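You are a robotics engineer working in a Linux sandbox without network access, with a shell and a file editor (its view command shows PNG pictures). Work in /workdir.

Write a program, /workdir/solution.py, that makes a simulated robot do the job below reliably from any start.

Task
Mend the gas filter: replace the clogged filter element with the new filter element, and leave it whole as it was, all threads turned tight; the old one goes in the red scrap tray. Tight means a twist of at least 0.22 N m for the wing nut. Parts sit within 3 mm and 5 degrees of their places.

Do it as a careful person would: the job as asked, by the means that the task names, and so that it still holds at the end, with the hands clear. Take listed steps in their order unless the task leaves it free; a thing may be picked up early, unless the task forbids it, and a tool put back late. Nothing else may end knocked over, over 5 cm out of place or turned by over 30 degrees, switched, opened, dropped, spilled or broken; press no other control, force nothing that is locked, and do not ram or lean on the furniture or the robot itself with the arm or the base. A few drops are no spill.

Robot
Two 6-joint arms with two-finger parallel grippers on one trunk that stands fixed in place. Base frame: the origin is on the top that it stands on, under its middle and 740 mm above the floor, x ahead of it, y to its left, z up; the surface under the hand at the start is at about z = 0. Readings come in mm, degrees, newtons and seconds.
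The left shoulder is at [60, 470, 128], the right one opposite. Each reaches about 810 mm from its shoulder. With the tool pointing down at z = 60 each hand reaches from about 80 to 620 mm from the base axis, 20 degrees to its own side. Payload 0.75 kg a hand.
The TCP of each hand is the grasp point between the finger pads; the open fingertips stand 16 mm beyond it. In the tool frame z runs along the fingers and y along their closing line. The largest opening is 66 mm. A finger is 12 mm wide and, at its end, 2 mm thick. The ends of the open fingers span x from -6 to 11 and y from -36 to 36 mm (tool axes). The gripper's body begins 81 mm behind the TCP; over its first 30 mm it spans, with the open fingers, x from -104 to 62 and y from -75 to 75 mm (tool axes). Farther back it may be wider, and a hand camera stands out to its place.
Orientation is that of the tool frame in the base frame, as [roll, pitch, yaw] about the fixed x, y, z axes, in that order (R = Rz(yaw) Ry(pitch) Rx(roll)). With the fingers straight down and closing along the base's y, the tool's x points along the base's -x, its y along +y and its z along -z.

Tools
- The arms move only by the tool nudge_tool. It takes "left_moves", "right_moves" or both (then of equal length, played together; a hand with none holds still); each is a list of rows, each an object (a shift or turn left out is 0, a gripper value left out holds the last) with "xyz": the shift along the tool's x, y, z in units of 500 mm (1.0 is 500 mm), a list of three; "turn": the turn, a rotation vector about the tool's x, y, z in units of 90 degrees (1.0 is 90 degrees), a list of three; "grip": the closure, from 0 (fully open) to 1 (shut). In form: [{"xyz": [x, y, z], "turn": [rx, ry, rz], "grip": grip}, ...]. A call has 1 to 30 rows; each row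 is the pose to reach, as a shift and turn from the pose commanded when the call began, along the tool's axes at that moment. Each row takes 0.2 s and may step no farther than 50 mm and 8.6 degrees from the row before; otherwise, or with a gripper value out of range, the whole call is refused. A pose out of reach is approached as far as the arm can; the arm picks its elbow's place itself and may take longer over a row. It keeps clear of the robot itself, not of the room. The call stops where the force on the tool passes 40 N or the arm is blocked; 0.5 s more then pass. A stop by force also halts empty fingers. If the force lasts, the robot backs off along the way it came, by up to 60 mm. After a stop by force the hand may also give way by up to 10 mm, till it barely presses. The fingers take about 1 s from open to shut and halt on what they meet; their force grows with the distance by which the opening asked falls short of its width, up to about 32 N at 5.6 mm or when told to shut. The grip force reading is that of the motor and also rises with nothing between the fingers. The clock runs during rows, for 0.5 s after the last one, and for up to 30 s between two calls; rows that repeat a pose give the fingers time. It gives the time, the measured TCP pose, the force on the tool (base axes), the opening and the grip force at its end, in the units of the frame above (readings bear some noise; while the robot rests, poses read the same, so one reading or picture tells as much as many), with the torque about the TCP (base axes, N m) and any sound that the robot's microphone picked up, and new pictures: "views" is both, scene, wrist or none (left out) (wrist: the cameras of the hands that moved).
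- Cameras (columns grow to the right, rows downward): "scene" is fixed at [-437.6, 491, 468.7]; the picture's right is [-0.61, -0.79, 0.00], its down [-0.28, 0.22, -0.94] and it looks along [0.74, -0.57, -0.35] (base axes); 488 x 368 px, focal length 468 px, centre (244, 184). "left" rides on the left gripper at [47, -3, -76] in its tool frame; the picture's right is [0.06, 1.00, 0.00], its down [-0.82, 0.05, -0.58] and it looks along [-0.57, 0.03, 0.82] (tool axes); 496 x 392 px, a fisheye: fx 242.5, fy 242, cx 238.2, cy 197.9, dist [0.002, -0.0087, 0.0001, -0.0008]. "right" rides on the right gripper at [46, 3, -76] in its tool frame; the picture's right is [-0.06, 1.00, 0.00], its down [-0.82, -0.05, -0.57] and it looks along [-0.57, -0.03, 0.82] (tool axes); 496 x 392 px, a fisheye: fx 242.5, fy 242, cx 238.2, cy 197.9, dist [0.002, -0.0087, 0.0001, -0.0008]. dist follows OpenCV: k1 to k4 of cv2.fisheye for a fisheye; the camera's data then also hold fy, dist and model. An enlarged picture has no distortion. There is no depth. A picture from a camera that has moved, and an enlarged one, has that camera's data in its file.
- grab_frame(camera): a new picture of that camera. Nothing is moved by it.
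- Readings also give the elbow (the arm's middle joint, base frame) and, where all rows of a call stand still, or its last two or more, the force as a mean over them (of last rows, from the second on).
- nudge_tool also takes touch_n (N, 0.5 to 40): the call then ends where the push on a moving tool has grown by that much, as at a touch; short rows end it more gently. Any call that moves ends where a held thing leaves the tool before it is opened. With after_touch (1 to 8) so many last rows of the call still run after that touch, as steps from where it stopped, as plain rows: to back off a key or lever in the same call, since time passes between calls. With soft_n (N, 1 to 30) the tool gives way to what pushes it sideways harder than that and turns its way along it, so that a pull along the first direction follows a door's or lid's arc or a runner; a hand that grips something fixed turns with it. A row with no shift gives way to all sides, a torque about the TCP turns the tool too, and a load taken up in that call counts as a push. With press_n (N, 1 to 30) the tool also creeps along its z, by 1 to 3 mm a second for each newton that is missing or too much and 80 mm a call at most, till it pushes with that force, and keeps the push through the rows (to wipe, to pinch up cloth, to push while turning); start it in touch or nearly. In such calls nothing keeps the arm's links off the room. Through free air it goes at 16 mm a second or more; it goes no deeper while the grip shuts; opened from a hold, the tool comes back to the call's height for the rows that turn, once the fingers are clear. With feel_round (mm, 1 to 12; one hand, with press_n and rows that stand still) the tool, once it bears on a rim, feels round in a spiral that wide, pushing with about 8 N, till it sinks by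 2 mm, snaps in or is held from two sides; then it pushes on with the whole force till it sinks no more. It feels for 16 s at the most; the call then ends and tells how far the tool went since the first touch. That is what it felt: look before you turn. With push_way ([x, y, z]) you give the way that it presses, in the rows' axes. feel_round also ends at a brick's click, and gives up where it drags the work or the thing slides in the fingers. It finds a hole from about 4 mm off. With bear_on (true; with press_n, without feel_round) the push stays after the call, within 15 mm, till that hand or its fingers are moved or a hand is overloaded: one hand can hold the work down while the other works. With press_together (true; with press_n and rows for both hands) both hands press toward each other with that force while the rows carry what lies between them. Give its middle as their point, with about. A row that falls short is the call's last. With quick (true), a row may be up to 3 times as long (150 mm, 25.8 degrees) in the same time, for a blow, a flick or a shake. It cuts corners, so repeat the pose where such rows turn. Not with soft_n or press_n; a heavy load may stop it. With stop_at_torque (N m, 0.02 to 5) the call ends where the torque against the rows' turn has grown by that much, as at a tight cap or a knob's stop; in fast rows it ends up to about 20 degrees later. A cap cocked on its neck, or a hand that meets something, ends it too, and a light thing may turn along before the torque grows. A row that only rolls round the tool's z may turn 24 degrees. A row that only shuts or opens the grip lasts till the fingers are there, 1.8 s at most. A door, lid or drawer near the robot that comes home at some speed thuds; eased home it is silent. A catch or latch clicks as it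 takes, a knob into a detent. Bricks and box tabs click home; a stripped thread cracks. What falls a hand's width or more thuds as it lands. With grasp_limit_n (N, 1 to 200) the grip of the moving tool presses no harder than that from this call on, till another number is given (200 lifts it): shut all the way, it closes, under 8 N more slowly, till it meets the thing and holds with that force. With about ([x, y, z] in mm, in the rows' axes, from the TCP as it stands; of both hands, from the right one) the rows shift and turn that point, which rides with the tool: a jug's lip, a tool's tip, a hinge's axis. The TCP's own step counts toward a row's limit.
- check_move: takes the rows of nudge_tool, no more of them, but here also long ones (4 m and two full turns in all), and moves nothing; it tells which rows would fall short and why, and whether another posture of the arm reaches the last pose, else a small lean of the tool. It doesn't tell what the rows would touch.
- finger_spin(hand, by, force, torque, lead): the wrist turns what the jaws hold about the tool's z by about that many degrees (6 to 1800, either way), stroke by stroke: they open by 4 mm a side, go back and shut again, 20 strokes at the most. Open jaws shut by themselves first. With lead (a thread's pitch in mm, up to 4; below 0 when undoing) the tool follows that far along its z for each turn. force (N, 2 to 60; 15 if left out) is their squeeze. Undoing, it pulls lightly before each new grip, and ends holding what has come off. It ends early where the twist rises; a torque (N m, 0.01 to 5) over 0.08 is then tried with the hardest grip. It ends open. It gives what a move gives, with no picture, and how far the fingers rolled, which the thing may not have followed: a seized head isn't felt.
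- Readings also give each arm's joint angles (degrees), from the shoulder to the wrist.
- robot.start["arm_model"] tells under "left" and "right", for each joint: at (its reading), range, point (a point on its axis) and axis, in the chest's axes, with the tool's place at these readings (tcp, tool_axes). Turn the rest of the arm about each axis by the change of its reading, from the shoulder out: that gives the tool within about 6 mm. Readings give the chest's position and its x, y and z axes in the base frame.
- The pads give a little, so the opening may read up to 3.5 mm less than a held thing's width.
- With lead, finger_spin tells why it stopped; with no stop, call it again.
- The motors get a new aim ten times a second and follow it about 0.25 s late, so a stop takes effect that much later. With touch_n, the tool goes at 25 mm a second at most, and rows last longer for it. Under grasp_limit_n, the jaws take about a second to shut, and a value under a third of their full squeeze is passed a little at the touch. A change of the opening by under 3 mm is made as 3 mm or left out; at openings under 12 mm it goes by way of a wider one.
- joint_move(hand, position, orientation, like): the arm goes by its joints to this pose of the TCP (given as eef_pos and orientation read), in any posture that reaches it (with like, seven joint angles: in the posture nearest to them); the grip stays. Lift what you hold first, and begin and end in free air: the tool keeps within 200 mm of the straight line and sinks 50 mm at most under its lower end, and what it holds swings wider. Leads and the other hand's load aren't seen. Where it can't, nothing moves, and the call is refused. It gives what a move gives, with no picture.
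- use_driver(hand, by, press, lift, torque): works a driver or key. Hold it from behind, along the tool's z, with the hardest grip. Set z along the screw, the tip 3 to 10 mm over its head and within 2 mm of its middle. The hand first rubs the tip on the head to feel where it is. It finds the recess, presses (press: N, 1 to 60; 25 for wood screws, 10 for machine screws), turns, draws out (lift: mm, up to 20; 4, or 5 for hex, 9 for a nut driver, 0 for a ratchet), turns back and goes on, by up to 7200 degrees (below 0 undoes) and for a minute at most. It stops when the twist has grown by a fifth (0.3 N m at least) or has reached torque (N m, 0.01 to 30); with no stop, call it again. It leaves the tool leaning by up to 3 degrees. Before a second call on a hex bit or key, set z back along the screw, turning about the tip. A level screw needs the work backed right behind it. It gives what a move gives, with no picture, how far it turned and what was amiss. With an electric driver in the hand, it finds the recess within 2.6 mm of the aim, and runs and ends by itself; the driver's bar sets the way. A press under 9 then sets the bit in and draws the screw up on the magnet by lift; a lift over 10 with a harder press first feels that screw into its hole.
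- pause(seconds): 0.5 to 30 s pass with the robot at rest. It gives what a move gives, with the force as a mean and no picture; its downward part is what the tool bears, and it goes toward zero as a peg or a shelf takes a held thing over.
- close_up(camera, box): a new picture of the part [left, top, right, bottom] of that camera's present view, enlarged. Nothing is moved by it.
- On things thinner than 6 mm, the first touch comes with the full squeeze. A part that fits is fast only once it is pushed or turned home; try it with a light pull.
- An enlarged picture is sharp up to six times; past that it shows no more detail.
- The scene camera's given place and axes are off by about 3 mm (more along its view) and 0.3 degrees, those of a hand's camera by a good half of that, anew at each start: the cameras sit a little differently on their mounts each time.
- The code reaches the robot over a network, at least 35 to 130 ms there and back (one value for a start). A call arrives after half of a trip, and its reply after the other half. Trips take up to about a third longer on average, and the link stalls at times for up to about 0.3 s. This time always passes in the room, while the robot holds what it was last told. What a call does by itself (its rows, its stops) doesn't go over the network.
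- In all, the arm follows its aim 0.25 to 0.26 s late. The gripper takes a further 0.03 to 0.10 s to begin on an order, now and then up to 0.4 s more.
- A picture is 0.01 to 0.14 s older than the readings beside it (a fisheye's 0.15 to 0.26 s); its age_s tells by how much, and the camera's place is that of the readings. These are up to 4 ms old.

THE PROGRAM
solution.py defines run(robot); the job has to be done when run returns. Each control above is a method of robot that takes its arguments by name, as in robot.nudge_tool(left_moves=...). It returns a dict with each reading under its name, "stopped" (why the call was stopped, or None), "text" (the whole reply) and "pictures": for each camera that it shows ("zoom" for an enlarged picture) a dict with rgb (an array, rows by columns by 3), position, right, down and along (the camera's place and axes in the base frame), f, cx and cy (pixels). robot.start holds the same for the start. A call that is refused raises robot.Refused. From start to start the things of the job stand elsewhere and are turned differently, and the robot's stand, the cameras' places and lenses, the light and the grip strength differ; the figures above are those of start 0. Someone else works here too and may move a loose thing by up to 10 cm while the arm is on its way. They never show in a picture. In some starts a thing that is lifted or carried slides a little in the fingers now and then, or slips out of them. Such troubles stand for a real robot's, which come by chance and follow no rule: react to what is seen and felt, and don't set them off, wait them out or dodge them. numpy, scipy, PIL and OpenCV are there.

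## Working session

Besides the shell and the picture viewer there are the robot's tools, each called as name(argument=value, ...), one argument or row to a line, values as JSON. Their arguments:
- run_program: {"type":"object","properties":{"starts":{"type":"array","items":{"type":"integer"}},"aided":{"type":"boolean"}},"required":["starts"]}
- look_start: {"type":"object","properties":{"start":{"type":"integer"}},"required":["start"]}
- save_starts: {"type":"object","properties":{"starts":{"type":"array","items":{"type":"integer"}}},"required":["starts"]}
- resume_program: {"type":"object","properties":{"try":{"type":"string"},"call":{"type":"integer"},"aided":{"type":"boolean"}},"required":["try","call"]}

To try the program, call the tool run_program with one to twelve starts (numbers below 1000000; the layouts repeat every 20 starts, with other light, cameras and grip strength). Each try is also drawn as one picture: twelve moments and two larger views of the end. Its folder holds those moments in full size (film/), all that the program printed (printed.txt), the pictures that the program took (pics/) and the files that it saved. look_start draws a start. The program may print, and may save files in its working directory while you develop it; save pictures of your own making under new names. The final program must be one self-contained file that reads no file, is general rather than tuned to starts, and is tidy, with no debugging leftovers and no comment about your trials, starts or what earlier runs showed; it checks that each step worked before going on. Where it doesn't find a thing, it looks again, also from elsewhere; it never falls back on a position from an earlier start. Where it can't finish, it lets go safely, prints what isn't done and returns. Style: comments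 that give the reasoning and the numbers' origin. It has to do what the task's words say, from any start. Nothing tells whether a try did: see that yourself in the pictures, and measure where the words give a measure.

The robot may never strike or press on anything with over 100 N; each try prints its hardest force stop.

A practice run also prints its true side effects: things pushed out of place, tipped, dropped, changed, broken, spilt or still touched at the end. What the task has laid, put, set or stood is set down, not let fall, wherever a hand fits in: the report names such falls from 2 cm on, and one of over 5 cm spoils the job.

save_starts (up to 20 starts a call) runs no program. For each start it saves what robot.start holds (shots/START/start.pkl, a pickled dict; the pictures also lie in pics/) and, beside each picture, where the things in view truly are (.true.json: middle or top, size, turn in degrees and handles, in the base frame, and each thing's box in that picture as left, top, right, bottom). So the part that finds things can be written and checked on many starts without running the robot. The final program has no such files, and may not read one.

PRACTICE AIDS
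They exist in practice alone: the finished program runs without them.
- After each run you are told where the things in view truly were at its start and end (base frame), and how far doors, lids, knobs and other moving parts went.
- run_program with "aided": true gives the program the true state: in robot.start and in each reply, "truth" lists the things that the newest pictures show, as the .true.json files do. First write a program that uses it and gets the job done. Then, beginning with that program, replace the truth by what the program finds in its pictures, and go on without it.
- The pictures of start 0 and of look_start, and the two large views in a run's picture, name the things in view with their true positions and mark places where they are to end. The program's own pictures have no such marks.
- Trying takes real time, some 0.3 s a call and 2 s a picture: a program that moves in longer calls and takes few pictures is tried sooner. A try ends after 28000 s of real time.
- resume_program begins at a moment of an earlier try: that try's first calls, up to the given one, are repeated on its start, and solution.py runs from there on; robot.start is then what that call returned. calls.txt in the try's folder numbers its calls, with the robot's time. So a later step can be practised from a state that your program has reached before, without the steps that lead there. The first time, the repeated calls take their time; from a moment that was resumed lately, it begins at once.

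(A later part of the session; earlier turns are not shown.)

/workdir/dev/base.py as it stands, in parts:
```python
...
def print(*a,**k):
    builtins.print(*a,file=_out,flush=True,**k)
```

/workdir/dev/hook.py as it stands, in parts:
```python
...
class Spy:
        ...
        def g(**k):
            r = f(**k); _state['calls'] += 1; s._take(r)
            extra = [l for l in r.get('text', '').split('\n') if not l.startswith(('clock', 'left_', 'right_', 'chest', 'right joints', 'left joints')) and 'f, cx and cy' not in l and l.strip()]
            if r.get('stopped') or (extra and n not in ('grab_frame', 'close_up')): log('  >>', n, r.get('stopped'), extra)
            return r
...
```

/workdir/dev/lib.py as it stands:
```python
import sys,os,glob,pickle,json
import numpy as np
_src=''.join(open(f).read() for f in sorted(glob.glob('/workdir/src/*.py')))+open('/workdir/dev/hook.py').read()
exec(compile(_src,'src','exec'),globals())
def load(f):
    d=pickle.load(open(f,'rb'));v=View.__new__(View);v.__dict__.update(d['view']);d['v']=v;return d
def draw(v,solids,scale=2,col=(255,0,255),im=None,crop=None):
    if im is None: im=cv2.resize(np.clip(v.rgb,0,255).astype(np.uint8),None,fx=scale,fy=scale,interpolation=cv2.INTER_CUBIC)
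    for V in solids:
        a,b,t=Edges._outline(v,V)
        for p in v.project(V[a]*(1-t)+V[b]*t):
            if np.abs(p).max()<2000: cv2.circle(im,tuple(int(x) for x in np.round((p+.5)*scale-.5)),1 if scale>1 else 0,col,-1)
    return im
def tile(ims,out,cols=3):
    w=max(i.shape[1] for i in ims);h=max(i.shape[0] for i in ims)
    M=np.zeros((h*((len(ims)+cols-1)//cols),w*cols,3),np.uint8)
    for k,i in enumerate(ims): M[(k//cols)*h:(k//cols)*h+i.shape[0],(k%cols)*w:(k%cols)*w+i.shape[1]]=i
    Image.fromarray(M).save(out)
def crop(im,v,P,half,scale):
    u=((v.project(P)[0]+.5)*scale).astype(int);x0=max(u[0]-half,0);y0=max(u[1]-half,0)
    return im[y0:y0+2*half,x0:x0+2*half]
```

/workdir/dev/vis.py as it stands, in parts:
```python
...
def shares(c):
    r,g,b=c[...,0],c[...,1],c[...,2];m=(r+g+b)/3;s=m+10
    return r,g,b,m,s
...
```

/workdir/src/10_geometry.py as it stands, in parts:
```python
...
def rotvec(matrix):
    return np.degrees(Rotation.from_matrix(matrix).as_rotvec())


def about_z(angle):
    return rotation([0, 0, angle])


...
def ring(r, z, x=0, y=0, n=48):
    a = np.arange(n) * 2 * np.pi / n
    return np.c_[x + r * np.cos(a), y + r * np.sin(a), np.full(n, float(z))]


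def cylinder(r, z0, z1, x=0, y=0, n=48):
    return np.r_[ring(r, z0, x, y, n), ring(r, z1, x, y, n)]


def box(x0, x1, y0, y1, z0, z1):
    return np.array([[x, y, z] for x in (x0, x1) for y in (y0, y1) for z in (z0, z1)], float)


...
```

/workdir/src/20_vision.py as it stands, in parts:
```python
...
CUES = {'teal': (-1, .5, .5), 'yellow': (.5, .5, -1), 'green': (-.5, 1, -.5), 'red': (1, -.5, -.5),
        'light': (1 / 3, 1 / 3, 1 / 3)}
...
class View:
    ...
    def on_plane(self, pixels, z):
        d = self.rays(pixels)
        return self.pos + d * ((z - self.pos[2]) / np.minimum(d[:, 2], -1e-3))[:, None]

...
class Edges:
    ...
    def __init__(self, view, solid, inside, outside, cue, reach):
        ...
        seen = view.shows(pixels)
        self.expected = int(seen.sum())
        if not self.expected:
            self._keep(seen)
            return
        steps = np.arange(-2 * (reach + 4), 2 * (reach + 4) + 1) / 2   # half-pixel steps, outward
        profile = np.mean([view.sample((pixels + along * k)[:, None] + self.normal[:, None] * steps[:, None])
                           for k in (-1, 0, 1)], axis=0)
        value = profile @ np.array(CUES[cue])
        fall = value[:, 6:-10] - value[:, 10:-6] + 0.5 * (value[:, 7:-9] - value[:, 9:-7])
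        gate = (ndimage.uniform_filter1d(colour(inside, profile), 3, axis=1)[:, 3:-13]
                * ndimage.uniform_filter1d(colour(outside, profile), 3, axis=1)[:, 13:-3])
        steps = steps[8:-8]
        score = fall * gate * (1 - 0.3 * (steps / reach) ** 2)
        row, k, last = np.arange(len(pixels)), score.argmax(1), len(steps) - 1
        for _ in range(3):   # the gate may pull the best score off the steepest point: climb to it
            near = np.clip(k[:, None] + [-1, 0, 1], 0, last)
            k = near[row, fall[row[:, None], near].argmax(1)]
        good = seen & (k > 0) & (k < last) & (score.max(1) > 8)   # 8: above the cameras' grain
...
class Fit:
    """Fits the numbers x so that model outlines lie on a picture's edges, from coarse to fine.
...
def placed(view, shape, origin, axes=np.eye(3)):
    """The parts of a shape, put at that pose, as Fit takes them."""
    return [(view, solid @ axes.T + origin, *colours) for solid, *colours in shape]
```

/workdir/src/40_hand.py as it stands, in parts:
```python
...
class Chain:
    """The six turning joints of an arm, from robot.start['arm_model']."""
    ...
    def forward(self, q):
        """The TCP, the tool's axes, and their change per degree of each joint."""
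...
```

View /tmp/m.png

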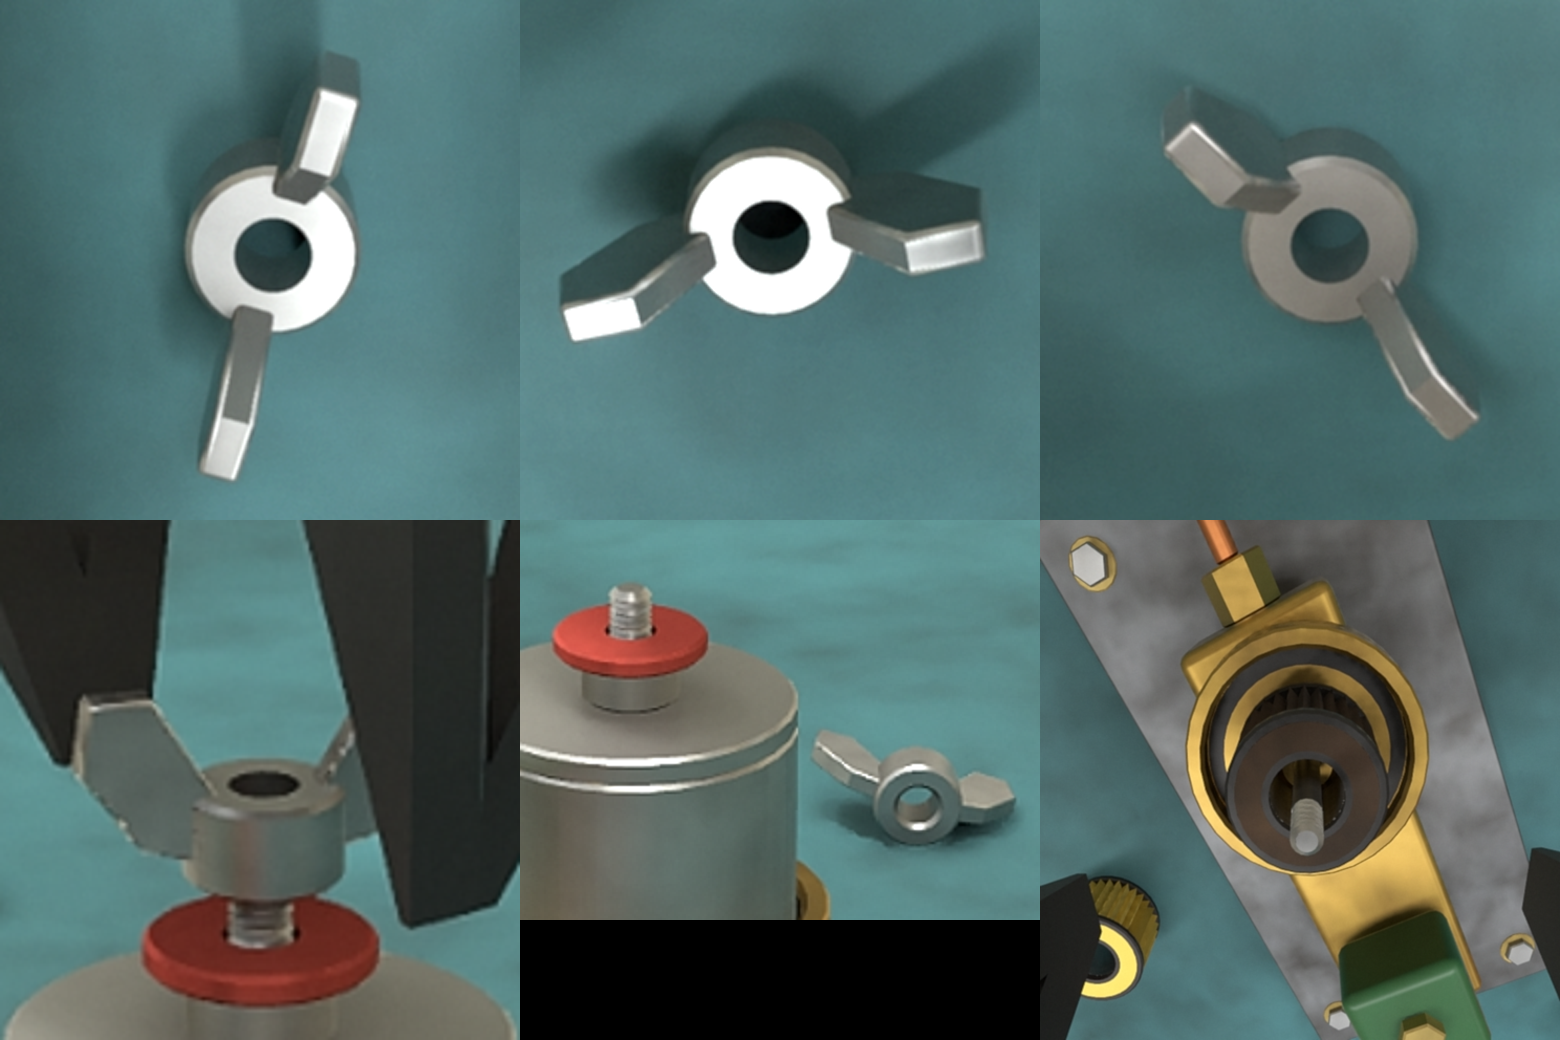

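View /tmp/m2.png

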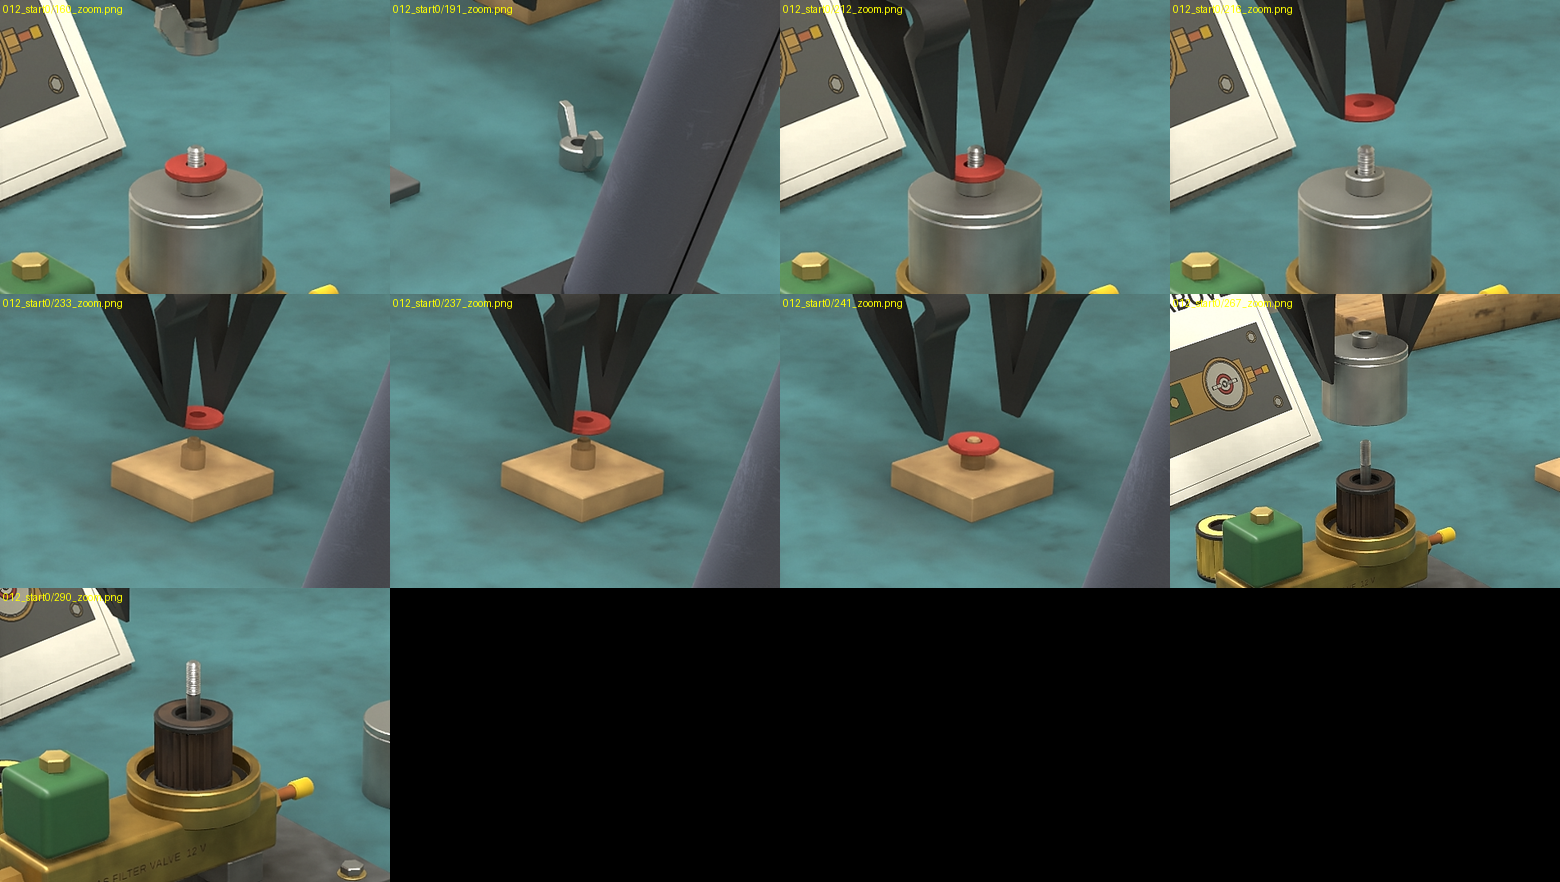

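```bash
cd /workdir && cat dev/e2.py dev/a4.py dev/a5.py | head -90; ls runs/005_start0 runs/004_start0 runs/004_start7
```

```text
def run(robot):
    A=Arm(robot,'right');L=Arm(robot,'left');K=Kin(robot.start,'right')
    c=np.array(thing(robot.start['truth'],'filter bowl')['centre']);c[2]=0
    if L.p[1]<300:L.rel([0,250,0])
    A.goto(c+[0,0,180],DOWN,it=2)
    q0=K.ik(A.cp,A.cR,A.q[J])
    D=[]
    def jgo(q,hold=0):
        p,R,_=K.fk(q);A.rel(p-A.cp,vrot(R@A.cR.T),hold=hold)
        qm=K.ik(A.p,A.R,A.q[J]);D.append((A.r['clock'],q.copy(),qm,A.F,A.T,A.p,A.cp))
    for d in list(np.arange(0,1.51,.05))+list(np.arange(1.45,-0.01,-.05)):
        jgo(q0+d*np.array([1,0,0,0,0,0.]))
    for d in list(np.arange(0,1.51,.05))+list(np.arange(1.45,-0.01,-.05)):
        jgo(q0+d*np.array([0,0,1,0,1,0.]),hold=3)
    pickle.dump(D,open('D.pkl','wb'))
import sys,copy;sys.path.insert(0,'/workdir/dev')
from a3 import *
ALL=pickle.load(open('/tmp/all.pkl','rb'))
M=model(np.array([50,-75,125,4.4,37.1,-60.05,110.4,6.35,6.2,72.3,79.9,85.1,6.3,28.8,45,60.5,19.5,-30.7,97.5,20.8,45.8,16.9,55.6,89.2,46,79.5,3.4]))
for s,obs in ALL.items():
    st=pickle.load(open(f'shots/{s}/start.pkl','rb'));K=Kin(st,'right')
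    O=[]
    for e,v,x0,info,c in obs:
        def scene(x):
            w=moved(v,x,e['p']);return [(w,V+c,*r) for V,*r in M]
        x,info=fit(scene,x0,[30]*3+[15]*3,(8,5,3,3))
        w=moved(v,x,e['p'])
        q=e['q'];p,R,_=K.fk(q)
        # readings at picture time: camera place
        O.append((e['tag'],q,v.pos0,v.R0,x,info['H'],p,R,info['sd'].max()))
    mp=np.mean([R.T@(cp-p) for _,q,cp,cR,x,H,p,R,_ in O],0);mR=Rot.from_matrix([R.T@cR for _,q,cp,cR,x,H,p,R,_ in O]).mean().as_matrix()
    def res(th,raw=False):
        out=[]
        for tag,q,cp,cR,x,H,p0,R0,sd in O:
            q=K.ik(cp-cR@mR.T@mp,cR@mR.T,q)
            p,R,Jm=K.fk(q)
            reach=np.hypot(p[0]-60,p[1]+470)/400-1
            p,R,_=K.fk(q+th[:6]+np.r_[0,th[12:14]*reach,0,0,0])
            P=p+R@(mp+th[6:9])+th[14:17];C=rotv(th[17:20])@R@rotv(th[9:12])@mR
            Q=C@cR.T;xp=np.r_[P-p0-Q@(cp-p0),vrot(Q)]
            cov=np.linalg.inv(H)*0.5+np.diag([.3,.3,.3,.07,.07,.1])**2
            out.append(xp-x if raw else np.linalg.solve(np.linalg.cholesky(cov),xp-x))
        if raw:return np.array(out)
        return np.r_[np.concatenate(out),th/np.array([5]*6+[2]*3+[.2]*3+[1,1]+[1,1,1]+[.1]*3)]
    r=least_squares(res,np.zeros(20),loss='soft_l1')
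    print(s,'dq',r.x[:6],'mount',r.x[6:12],'sag',r.x[12:14],'base',r.x[14:],'cost',r.cost)
    if s in(5,13,16):
      for o,e in zip(O,res(r.x,True)):print('   ',o[0],e,o[-1].round(2))
import sys,copy;sys.path.insert(0,'/workdir/dev')
from a3 import *
V0=[]
for s in(0,5,13,16,19,12):
    L=pickle.load(open(f'runs/006_start{s}/log.pkl','rb'))
    F=[e for e in L if isinstance(e['tag'],str)][1::2]
    mp=np.mean([e['R'].T@(e['pic']['position']-e['p']) for e in L],0)
    mR=Rot.from_matrix([e['R'].T@View(e['pic']).R for e in L]).mean().as_matrix()
    print(s,mp,vrot(mR),[e['w'] for e in F])
    for e in F:
        v=View(e['pic']);v.pos0=mp;v.R0=mR;V0.append((s,v,e['w']))
names='xa xb zt t xa2 xb2 t2 dy'.split()
g0=np.array([5,-5,16,1.5,13,-10,12,0.])
def finger(g,w,sg):
    xa,xb,zt,t,xa2,xb2,t2,dy=g;y=w/2+dy
    return np.array([[x,sg*(y+d),z] for z,xs,ds in((zt,(xa,xb),(0,t)),(-6,(xa2,xb2),(0,t2))) for x in xs for d in ds])
def scene(x):
    out=[]
    for k,(s,v,w) in enumerate(V0):
        u=moved(v,np.r_[x[8+3*(k//3):][:3],0,0,0],np.zeros(3))
        out+=[(u,finger(x[:8],w,sg),'grey dark','teal','-teal') for sg in(-1,1)]
    return out
x,info=fit(scene,np.r_[g0,np.zeros(18)],[4,4,.01,1,8,8,8,2]+[1.7]*18,(25,15,10,5,3,3))
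print(dict(zip(names,x[:8].round(2).tolist())),info['rms'],info['n']);print(x[8:].reshape(-1,3),info['sd'])
S=scene(x)
Image.fromarray(np.hstack([draw(S,info['found'],view=V0[k][1])[200:800] for k in(12,13)])).save('/tmp/a.png')
runs/004_start0:
D.pkl
calls.txt
film
film.png
pics
printed.txt
solution.py

runs/004_start7:
D.pkl
calls.txt
film
film.png
pics
printed.txt
solution.py

runs/005_start0:
D.pkl
calls.txt
dbg.txt
film
film.png
pics
printed.txt
solution.py
```

```bash
cd /workdir && cat > /tmp/a.py <<'EOF'
exec(open('/workdir/dev/lib.py').read())
import matplotlib
EOF
python3 /tmp/a.py 2>&1 | tail -1; cat dev/plot.py; cat > /tmp/a.py <<'EOF'
exec(open('/workdir/dev/lib.py').read())
for run,s in (('004_start0',0),('005_start0',0)):
    D=pickle.load(open(f'runs/{run}/D.pkl','rb'));st=pickle.load(open(f'shots/{s}/start.pkl','rb'));C=Chain(st,'right')
    print(run,len(D))
    for d in D[::(3 if run[2]=='4' else 4)][:45]:
        t,q,qm,F,T=d[:5];_,_,J=C.forward(qm)
        tau=np.degrees(J[:3]).T@np.array(F)/1000+J[3:].T@np.array(T)
        print('%6.1f'%t,(q-D[0][1]),(q-qm),tau)
EOF
python3 /tmp/a.py
```

```text
ModuleNotFoundError: No module named 'matplotlib'
import numpy as np,cv2
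from PIL import Image
def plot(panels,out,cols=3,W=500,H=300):
    rows=(len(panels)+cols-1)//cols;im=np.full((rows*H,cols*W,3),255,np.uint8)
    C=[(220,0,0),(0,130,0),(0,0,220),(200,120,0),(150,0,150),(0,150,150)]
    for k,(title,curves) in enumerate(panels):
        ox,oy=(k%cols)*W,(k//cols)*H
        xs=np.concatenate([c[0] for c in curves]);ys=np.concatenate([c[1] for c in curves])
        x0,x1,y0,y1=xs.min(),xs.max()+1e-9,ys.min(),ys.max()+1e-9
        f=lambda x,y:(int(ox+45+(x-x0)/(x1-x0)*(W-55)),int(oy+H-20-(y-y0)/(y1-y0)*(H-40)))
        for y in np.linspace(y0,y1,5): cv2.line(im,f(x0,y),f(x1,y),(225,225,225));cv2.putText(im,f'{y:.2f}',(ox,f(x0,y)[1]),0,0.4,(0,0,0))
        for x in np.linspace(x0,x1,5)[:-1]: cv2.putText(im,f'{x:.1f}',(f(x,y0)[0],oy+H-5),0,0.4,(0,0,0))
        cv2.putText(im,title,(ox+60,oy+14),0,0.45,(0,0,0))
        for c,(x,y) in enumerate(curves):
            P=[f(a,b) for a,b in zip(x,y)]
            for a,b in zip(P,P[1:]):cv2.line(im,a,b,C[c%6],1,cv2.LINE_AA)
            for a in P:cv2.circle(im,a,2,C[c%6],-1)
    Image.fromarray(im).save(out)
004_start0 54
   5.8 [0. 0. 0. 0. 0. 0.] [-0.06  0.6  -0.06  0.17  0.22  0.13] [-0.04 -0.99 -0.54  0.09  0.18 -0.02]
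   8.1 [0.6 0.6 0.6 0.6 0.6 0.6] [0.03 0.44 0.38 0.37 0.09 0.15] [-0.12 -0.76 -0.53 -0.06 -0.14 -0.  ]
  10.4 [1.2 1.2 1.2 1.2 1.2 1.2] [-0.01  0.43  0.14  0.3   0.05 -0.02] [-0.2   0.    1.01 -0.18  0.67 -0.01]
  12.7 [1.8 1.8 1.8 1.8 1.8 1.8] [ 0.01  0.45  0.25  0.37  0.17 -0.1 ] [-0.2  -0.62  0.09 -0.12  0.3  -0.01]
  15.0 [1.6 1.6 1.6 1.6 1.6 1.6] [-0.38 -0.13  0.13  0.23 -0.57 -0.37] [0.28 0.43 1.57 0.21 1.18 0.02]
  17.5 [1. 1. 1. 1. 1. 1.] [-0.16 -0.7  -0.03  0.01 -0.2  -0.02] [-0.03  0.38 -0.38  0.08 -0.43 -0.04]
  19.8 [0.4 0.4 0.4 0.4 0.4 0.4] [-0.3  -1.28  0.05 -0.01 -0.57 -0.13] [ 0.16  1.53  0.22  0.11 -0.57 -0.  ]
  22.1 [-0.2 -0.2 -0.2 -0.2 -0.2 -0.2] [-0.21 -1.3   0.02 -0.05 -0.48 -0.11] [-0.12  1.42 -0.28  0.   -0.85 -0.  ]
  24.4 [-0.8 -0.8 -0.8 -0.8 -0.8 -0.8] [-0.29 -1.34  0.14  0.22 -0.56 -0.03] [-0.29  1.53  0.33 -0.05 -0.39 -0.01]
  26.7 [-1.4 -1.4 -1.4 -1.4 -1.4 -1.4] [-0.17 -1.32  0.25  0.   -0.67  0.12] [ 0.02  1.47  0.56 -0.06 -0.3  -0.01]
  29.0 [-2. -2. -2. -2. -2. -2.] [-0.19 -1.31  0.16  0.15 -0.47  0.03] [-0.    1.92  0.74 -0.02 -0.4  -0.  ]
  31.4 [-1.4 -1.4 -1.4 -1.4 -1.4 -1.4] [ 0.15 -0.58  0.63  0.25 -0.16  0.27] [-0.04  0.59 -0.92 -0.12 -1.23 -0.05]
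  33.9 [-0.8 -0.8 -0.8 -0.8 -0.8 -0.8] [-0.04 -0.04  0.67  0.31 -0.19 -0.13] [-0.09 -0.47 -0.82 -0.   -0.58 -0.02]
  36.1 [-0.2 -0.2 -0.2 -0.2 -0.2 -0.2] [ 0.    0.42  0.64  0.55 -0.26 -0.11] [-0.22 -1.03 -0.7  -0.19 -0.16 -0.03]
  45.9 [-3. -3. -3. -3. -3. -3.] [-0.17 -1.33  0.18  0.04 -0.69  0.01] [ 0.29  1.6   0.5   0.24 -0.29 -0.01]
  49.8 [-3. -3. -3. -3. -3. -3.] [-0.14 -1.04 -0.23 -0.2  -0.36  0.05] [ 0.28  2.08  0.67  0.25 -0.4   0.02]
  52.5 [1. 1. 1. 1. 1. 1.] [-0.12  0.35  0.61  0.47 -0.1  -0.17] [-0.46 -0.98 -0.86 -0.3  -0.28 -0.03]
  55.0 [-1. -1. -1. -1. -1. -1.] [-0.19 -1.57  0.49 -0.03 -0.96 -0.22] [-0.21  1.23 -0.01 -0.01 -0.67 -0.01]
005_start0 122
   5.9 [0. 0. 0. 0. 0. 0.] [-0.04  0.32  0.51  0.17 -0.28 -0.05] [-0.48 -1.27 -0.53 -0.13  0.4   0.  ]
   8.9 [0.2 0.  0.  0.  0.  0. ] [ 0.04  0.26  0.22  0.18 -0.17 -0.16] [-0.17 -0.78 -0.86  0.02 -0.16  0.01]
  11.9 [0.4 0.  0.  0.  0.  0. ] [ 0.06  0.21  0.24  0.18 -0.13 -0.15] [-0.35 -0.97 -1.13 -0.02 -0.27  0.03]
  15.0 [0.6 0.  0.  0.  0.  0. ] [-0.02  0.19 -0.    0.22  0.04 -0.23] [-0.23 -0.06  0.14 -0.03  0.26 -0.  ]
  18.1 [0.8 0.  0.  0.  0.  0. ] [-0.05  0.16  0.    0.31  0.11 -0.26] [-0.18 -0.18  0.28  0.02  0.32 -0.04]
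  21.1 [1. 0. 0. 0. 0. 0.] [-0.13  0.13 -0.02  0.35  0.08 -0.24] [ 0.13 -0.34  0.26  0.15  0.39 -0.02]
  24.1 [1.2 0.  0.  0.  0.  0. ] [-0.15  0.07  0.08  0.35  0.03 -0.57] [-0.02 -0.63 -1.23  0.04 -0.62 -0.02]
  27.2 [1.4 0.  0.  0.  0.  0. ] [ 0.03  0.1   0.01  0.22  0.12 -0.18] [ 0.18 -0.07  0.22 -0.01  0.33 -0.01]
  30.3 [1.4 0.  0.  0.  0.  0. ] [-0.01  0.06  0.06  0.13  0.06 -0.22] [ 0.16 -0.63 -0.49 -0.05  0.02 -0.04]
  33.3 [1.2 0.  0.  0.  0.  0. ] [-0.24  0.    0.11  0.18 -0.02 -0.15] [ 0.07 -0.37 -0.16  0.01  0.08  0.01]
  36.3 [1. 0. 0. 0. 0. 0.] [-0.42  0.05  0.01  0.27  0.07 -0.33] [ 0.03  0.27  0.38  0.09  0.03 -0.02]
  39.4 [0.8 0.  0.  0.  0.  0. ] [-0.43  0.04  0.02  0.26  0.08 -0.34] [ 0.03  0.63  1.35  0.1   0.61 -0.01]
  42.4 [0.6 0.  0.  0.  0.  0. ] [-0.49  0.06 -0.01  0.27  0.09 -0.2 ] [-0.12  0.39  1.35  0.05  0.75  0.05]
  45.5 [0.4 0.  0.  0.  0.  0. ] [-0.52  0.02  0.08  0.31 -0.06 -0.23] [0.28 0.03 0.68 0.23 0.56 0.03]
  48.6 [0.2 0.  0.  0.  0.  0. ] [-0.55 -0.06  0.17  0.36 -0.15 -0.26] [ 0.05 -0.84 -1.26  0.08 -0.47  0.01]
  51.7 [0. 0. 0. 0. 0. 0.] [-0.22 -0.03  0.09  0.22 -0.06 -0.13] [-0.15 -0.51 -0.6  -0.13 -0.2   0.01]
  57.2 [0.   0.   0.15 0.   0.15 0.  ] [-0.19 -0.05 -0.04  0.22  0.17 -0.09] [-0.32  0.66  1.29 -0.01  0.51  0.02]
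  62.6 [0.   0.   0.35 0.   0.35 0.  ] [-0.19  0.02  0.07  0.27 -0.14 -0.1 ] [-0.    0.47  0.95  0.05  0.4  -0.01]
  68.0 [0.   0.   0.55 0.   0.55 0.  ] [-0.21 -0.05  0.07  0.27  0.1  -0.12] [ 0.06 -0.7  -1.18  0.08 -0.44 -0.01]
  73.5 [0.   0.   0.75 0.   0.75 0.  ] [-0.2  -0.01 -0.07  0.18  0.33 -0.1 ] [-0.45 -0.79 -1.56 -0.12 -0.73  0.02]
  78.9 [0.   0.   0.95 0.   0.95 0.  ] [-0.22 -0.08  0.18  0.23  0.01 -0.11] [ 0.14 -0.27 -1.38  0.13 -0.97 -0.  ]
  84.4 [0.   0.   1.15 0.   1.15 0.  ] [-0.22 -0.02 -0.29  0.06  0.51 -0.01] [ 0.11 -1.   -1.83 -0.01 -0.92  0.01]
  89.8 [0.   0.   1.35 0.   1.35 0.  ] [-0.19 -0.03 -0.01  0.11  0.11  0.04] [-0.23 -0.49 -0.55 -0.05 -0.14 -0.03]
  95.3 [0.   0.   1.45 0.   1.45 0.  ] [-0.21 -0.06 -0.11  0.15  0.12  0.02] [-0.2  -0.03 -0.13 -0.01 -0.15  0.02]
 100.7 [0.   0.   1.25 0.   1.25 0.  ] [-0.23 -0.11  0.09  0.11 -0.11 -0.  ] [ 0.02 -0.12 -0.06 -0.07  0.18  0.05]
 106.2 [0.   0.   1.05 0.   1.05 0.  ] [-0.21 -0.05 -0.05  0.1  -0.22  0.02] [-0.31  0.54  2.47 -0.21  1.59  0.03]
 111.6 [0.   0.   0.85 0.   0.85 0.  ] [-0.22 -0.09 -0.02  0.2  -0.33  0.09] [ 0.05  0.35  1.03 -0.08  0.79  0.02]
 117.1 [0.   0.   0.65 0.   0.65 0.  ] [-0.2  -0.22  0.38  0.19 -0.57  0.11] [-0.1   0.45  2.41 -0.11  1.62  0.01]
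 122.5 [0.   0.   0.45 0.   0.45 0.  ] [-0.14 -0.2   0.13  0.27 -0.24 -0.04] [-0.05 -0.63 -0.89  0.09 -0.26  0.02]
 128.0 [0.   0.   0.25 0.   0.25 0.  ] [-0.13 -0.1  -0.04  0.23 -0.25 -0.04] [0.48 1.02 2.16 0.13 1.08 0.01]
 133.6 [0.   0.   0.05 0.   0.05 0.  ] [-0.11 -0.25  0.32  0.14 -0.68 -0.01] [-0.26  1.12  2.41 -0.06  1.37  0.01]
```

```bash
cd /workdir && python3 - <<'EOF'
import re
p='src/20_vision.py';s=open(p).read()
s=s.replace("""        value = profile @ np.array(CUES[cue])
        fall = value[:, 6:-10] - value[:, 10:-6] + 0.5 * (value[:, 7:-9] - value[:, 9:-7])
""","""        fall = profile[:, 6:-10] - profile[:, 10:-6] + 0.5 * (profile[:, 7:-9] - profile[:, 9:-7])
        fall = np.sqrt((fall ** 2).mean(-1)) if cue == 'any' else fall @ np.array(CUES[cue])
""")
open(p,'w').write(s)
EOF
cat > /tmp/a.py <<'EOF'
exec(open('/workdir/dev/lib.py').read())
D='runs/012_start0/data/'
V=[load(D+n+'.pkl')['v'] for n in ('018_nutfree','019_nuttable','020_nuttable','021_nuttable','022_nuttable')]
def nut(g):
    rt,rh,h,r0,r1,t,H,rb=g
    return [(ring(rt,h),'grey','any','-teal'),(ring(rh,h),'teal dark','grey','teal')]+[(box(s*r0,s*r1,-t,t,H,H),'grey','any','any') for s in(-1,1)]
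def scene(x):
    return [p for k,v in enumerate(V) for p in placed(v,nut(x[:8]),x[8:11]+x[12+3*k:15+3*k],about_z(x[11]))]
c=V[1].on_plane([[120+273/2,160+255/2]],9)[0];print(c)
f=Fit(scene,np.r_[6.5,3.1,9,12,17,1.75,19,7,c[0],c[1],0,-20,np.zeros(15)],[1,1,.01,2,2,1,2,1,3,3,2,10]+[.3]*15,(8,5,3,2))
print(f.x[:12],f.spread[:12],f.shares.reshape(-1,4),f.x[12:].reshape(-1,3))
ims=[crop(draw(v,[p[1] for p in f.parts if p[0] is v],2),v,f.x[8:11]+[0,0,10],260,2) for v in V]
tile(ims,'/tmp/m.png',3)
# washer on stud + stand
def fitgeo(names,shape,g0,sg,c,reach=(8,5,3,2),yaw=0):
    V=[load(D+n+'.pkl')['v'] for n in names];n=len(g0)
    sc=lambda x:[p for k,v in enumerate(V) for p in placed(v,shape(x[:n]),x[n:n+3]+x[n+4+3*k:][:3],about_z(x[n+3]))]
    f=Fit(sc,np.r_[g0,c,yaw,np.zeros(3*len(V))],np.r_[sg,3,3,.3,10,[.3]*3*len(V)],reach)
    print(names[0],f.x[:n+4],f.spread[:n+4],f.shares.reshape(len(V),-1).tolist().__repr__()[:0],f.shares.round(2));return [draw(v,[p[1] for p in f.parts if p[0] is v],1) for v in V]
d=load(D+'024_washer.pkl');st=d['stud'];print(st,rotvec(d['valve_axes']))
ims=fitgeo(['024_washer','025_washer','014_nutheld','013_stroke'],lambda g:[(cylinder(g[0],100,g[1]),'red','-red','red'),(ring(g[2],g[1]),'-red','red','-red')],[11,103,3.6],[1,1,1],st)
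ims+=fitgeo(['028_stand','030_stand','031_stand','035_stand','034_washerfree'],lambda g:[(box(-g[0],g[0],-g[0],g[0],0,g[1]),'yellow','teal','-teal')],[25,10],[1,3],[337,-294,0],(15,8,4,2))
ims+=fitgeo(['041_bowlfree','042_bowltable'],lambda g:[(ring(g[0],g[1]),'grey','teal','-teal'),(ring(g[2],46),'teal dark','grey','teal'),(ring(g[3],46),'any','any','any')],[24,39,3.9,6.5],[1,2,1,1],[293.5,-204,0],(15,8,4,2))
tile(ims,'/tmp/m2.png',4)
EOF
python3 /tmp/a.py
```

```text
[ 205.2  -196.79    9.  ]
[   7.5     3.05    9.     10.92   16.78    1.38   19.63    7.    205.06 -196.92   -0.63  -21.31] [0.03 0.04 0.01 0.05 0.08 0.02 0.08 1.   0.21 0.14 0.51 0.09] [[0.81 0.42 0.79 0.5 ]
 [0.82 0.5  0.87 0.5 ]
 [0.79 0.11 0.96 0.73]
 [0.78 0.46 0.48 0.75]
 [0.82 0.54 0.86 0.58]] [[ 0.06 -0.02  0.13]
 [ 0.06  0.07  0.04]
 [ 0.09 -0.21 -0.06]
 [ 0.   -0.02 -0.04]
 [-0.21  0.18 -0.08]]
[270.03 -55.44   0.  ] [0.   0.   1.43]
024_washer [ 10.94 102.05   3.52 270.04 -55.53   0.14  -0.37] [0.03 0.15 0.03 0.16 0.16 0.26 1.34]  [1.   0.67 1.   0.47 0.88 0.68 0.67 0.65]
028_stand [  25.03   11.41  336.44 -293.15    0.19    1.26] [0.06 0.25 0.16 0.14 0.27 0.04]  [0.98 0.91 0.75 0.98 0.96]
041_bowlfree [  24.04   38.43    3.39    6.42  292.54 -202.77    0.09   -0.4 ] [0.08 0.1  0.08 0.03 0.26 0.21 0.28 0.93]  [0.78 0.38 0.69 0.84 0.15 1.  ]
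```

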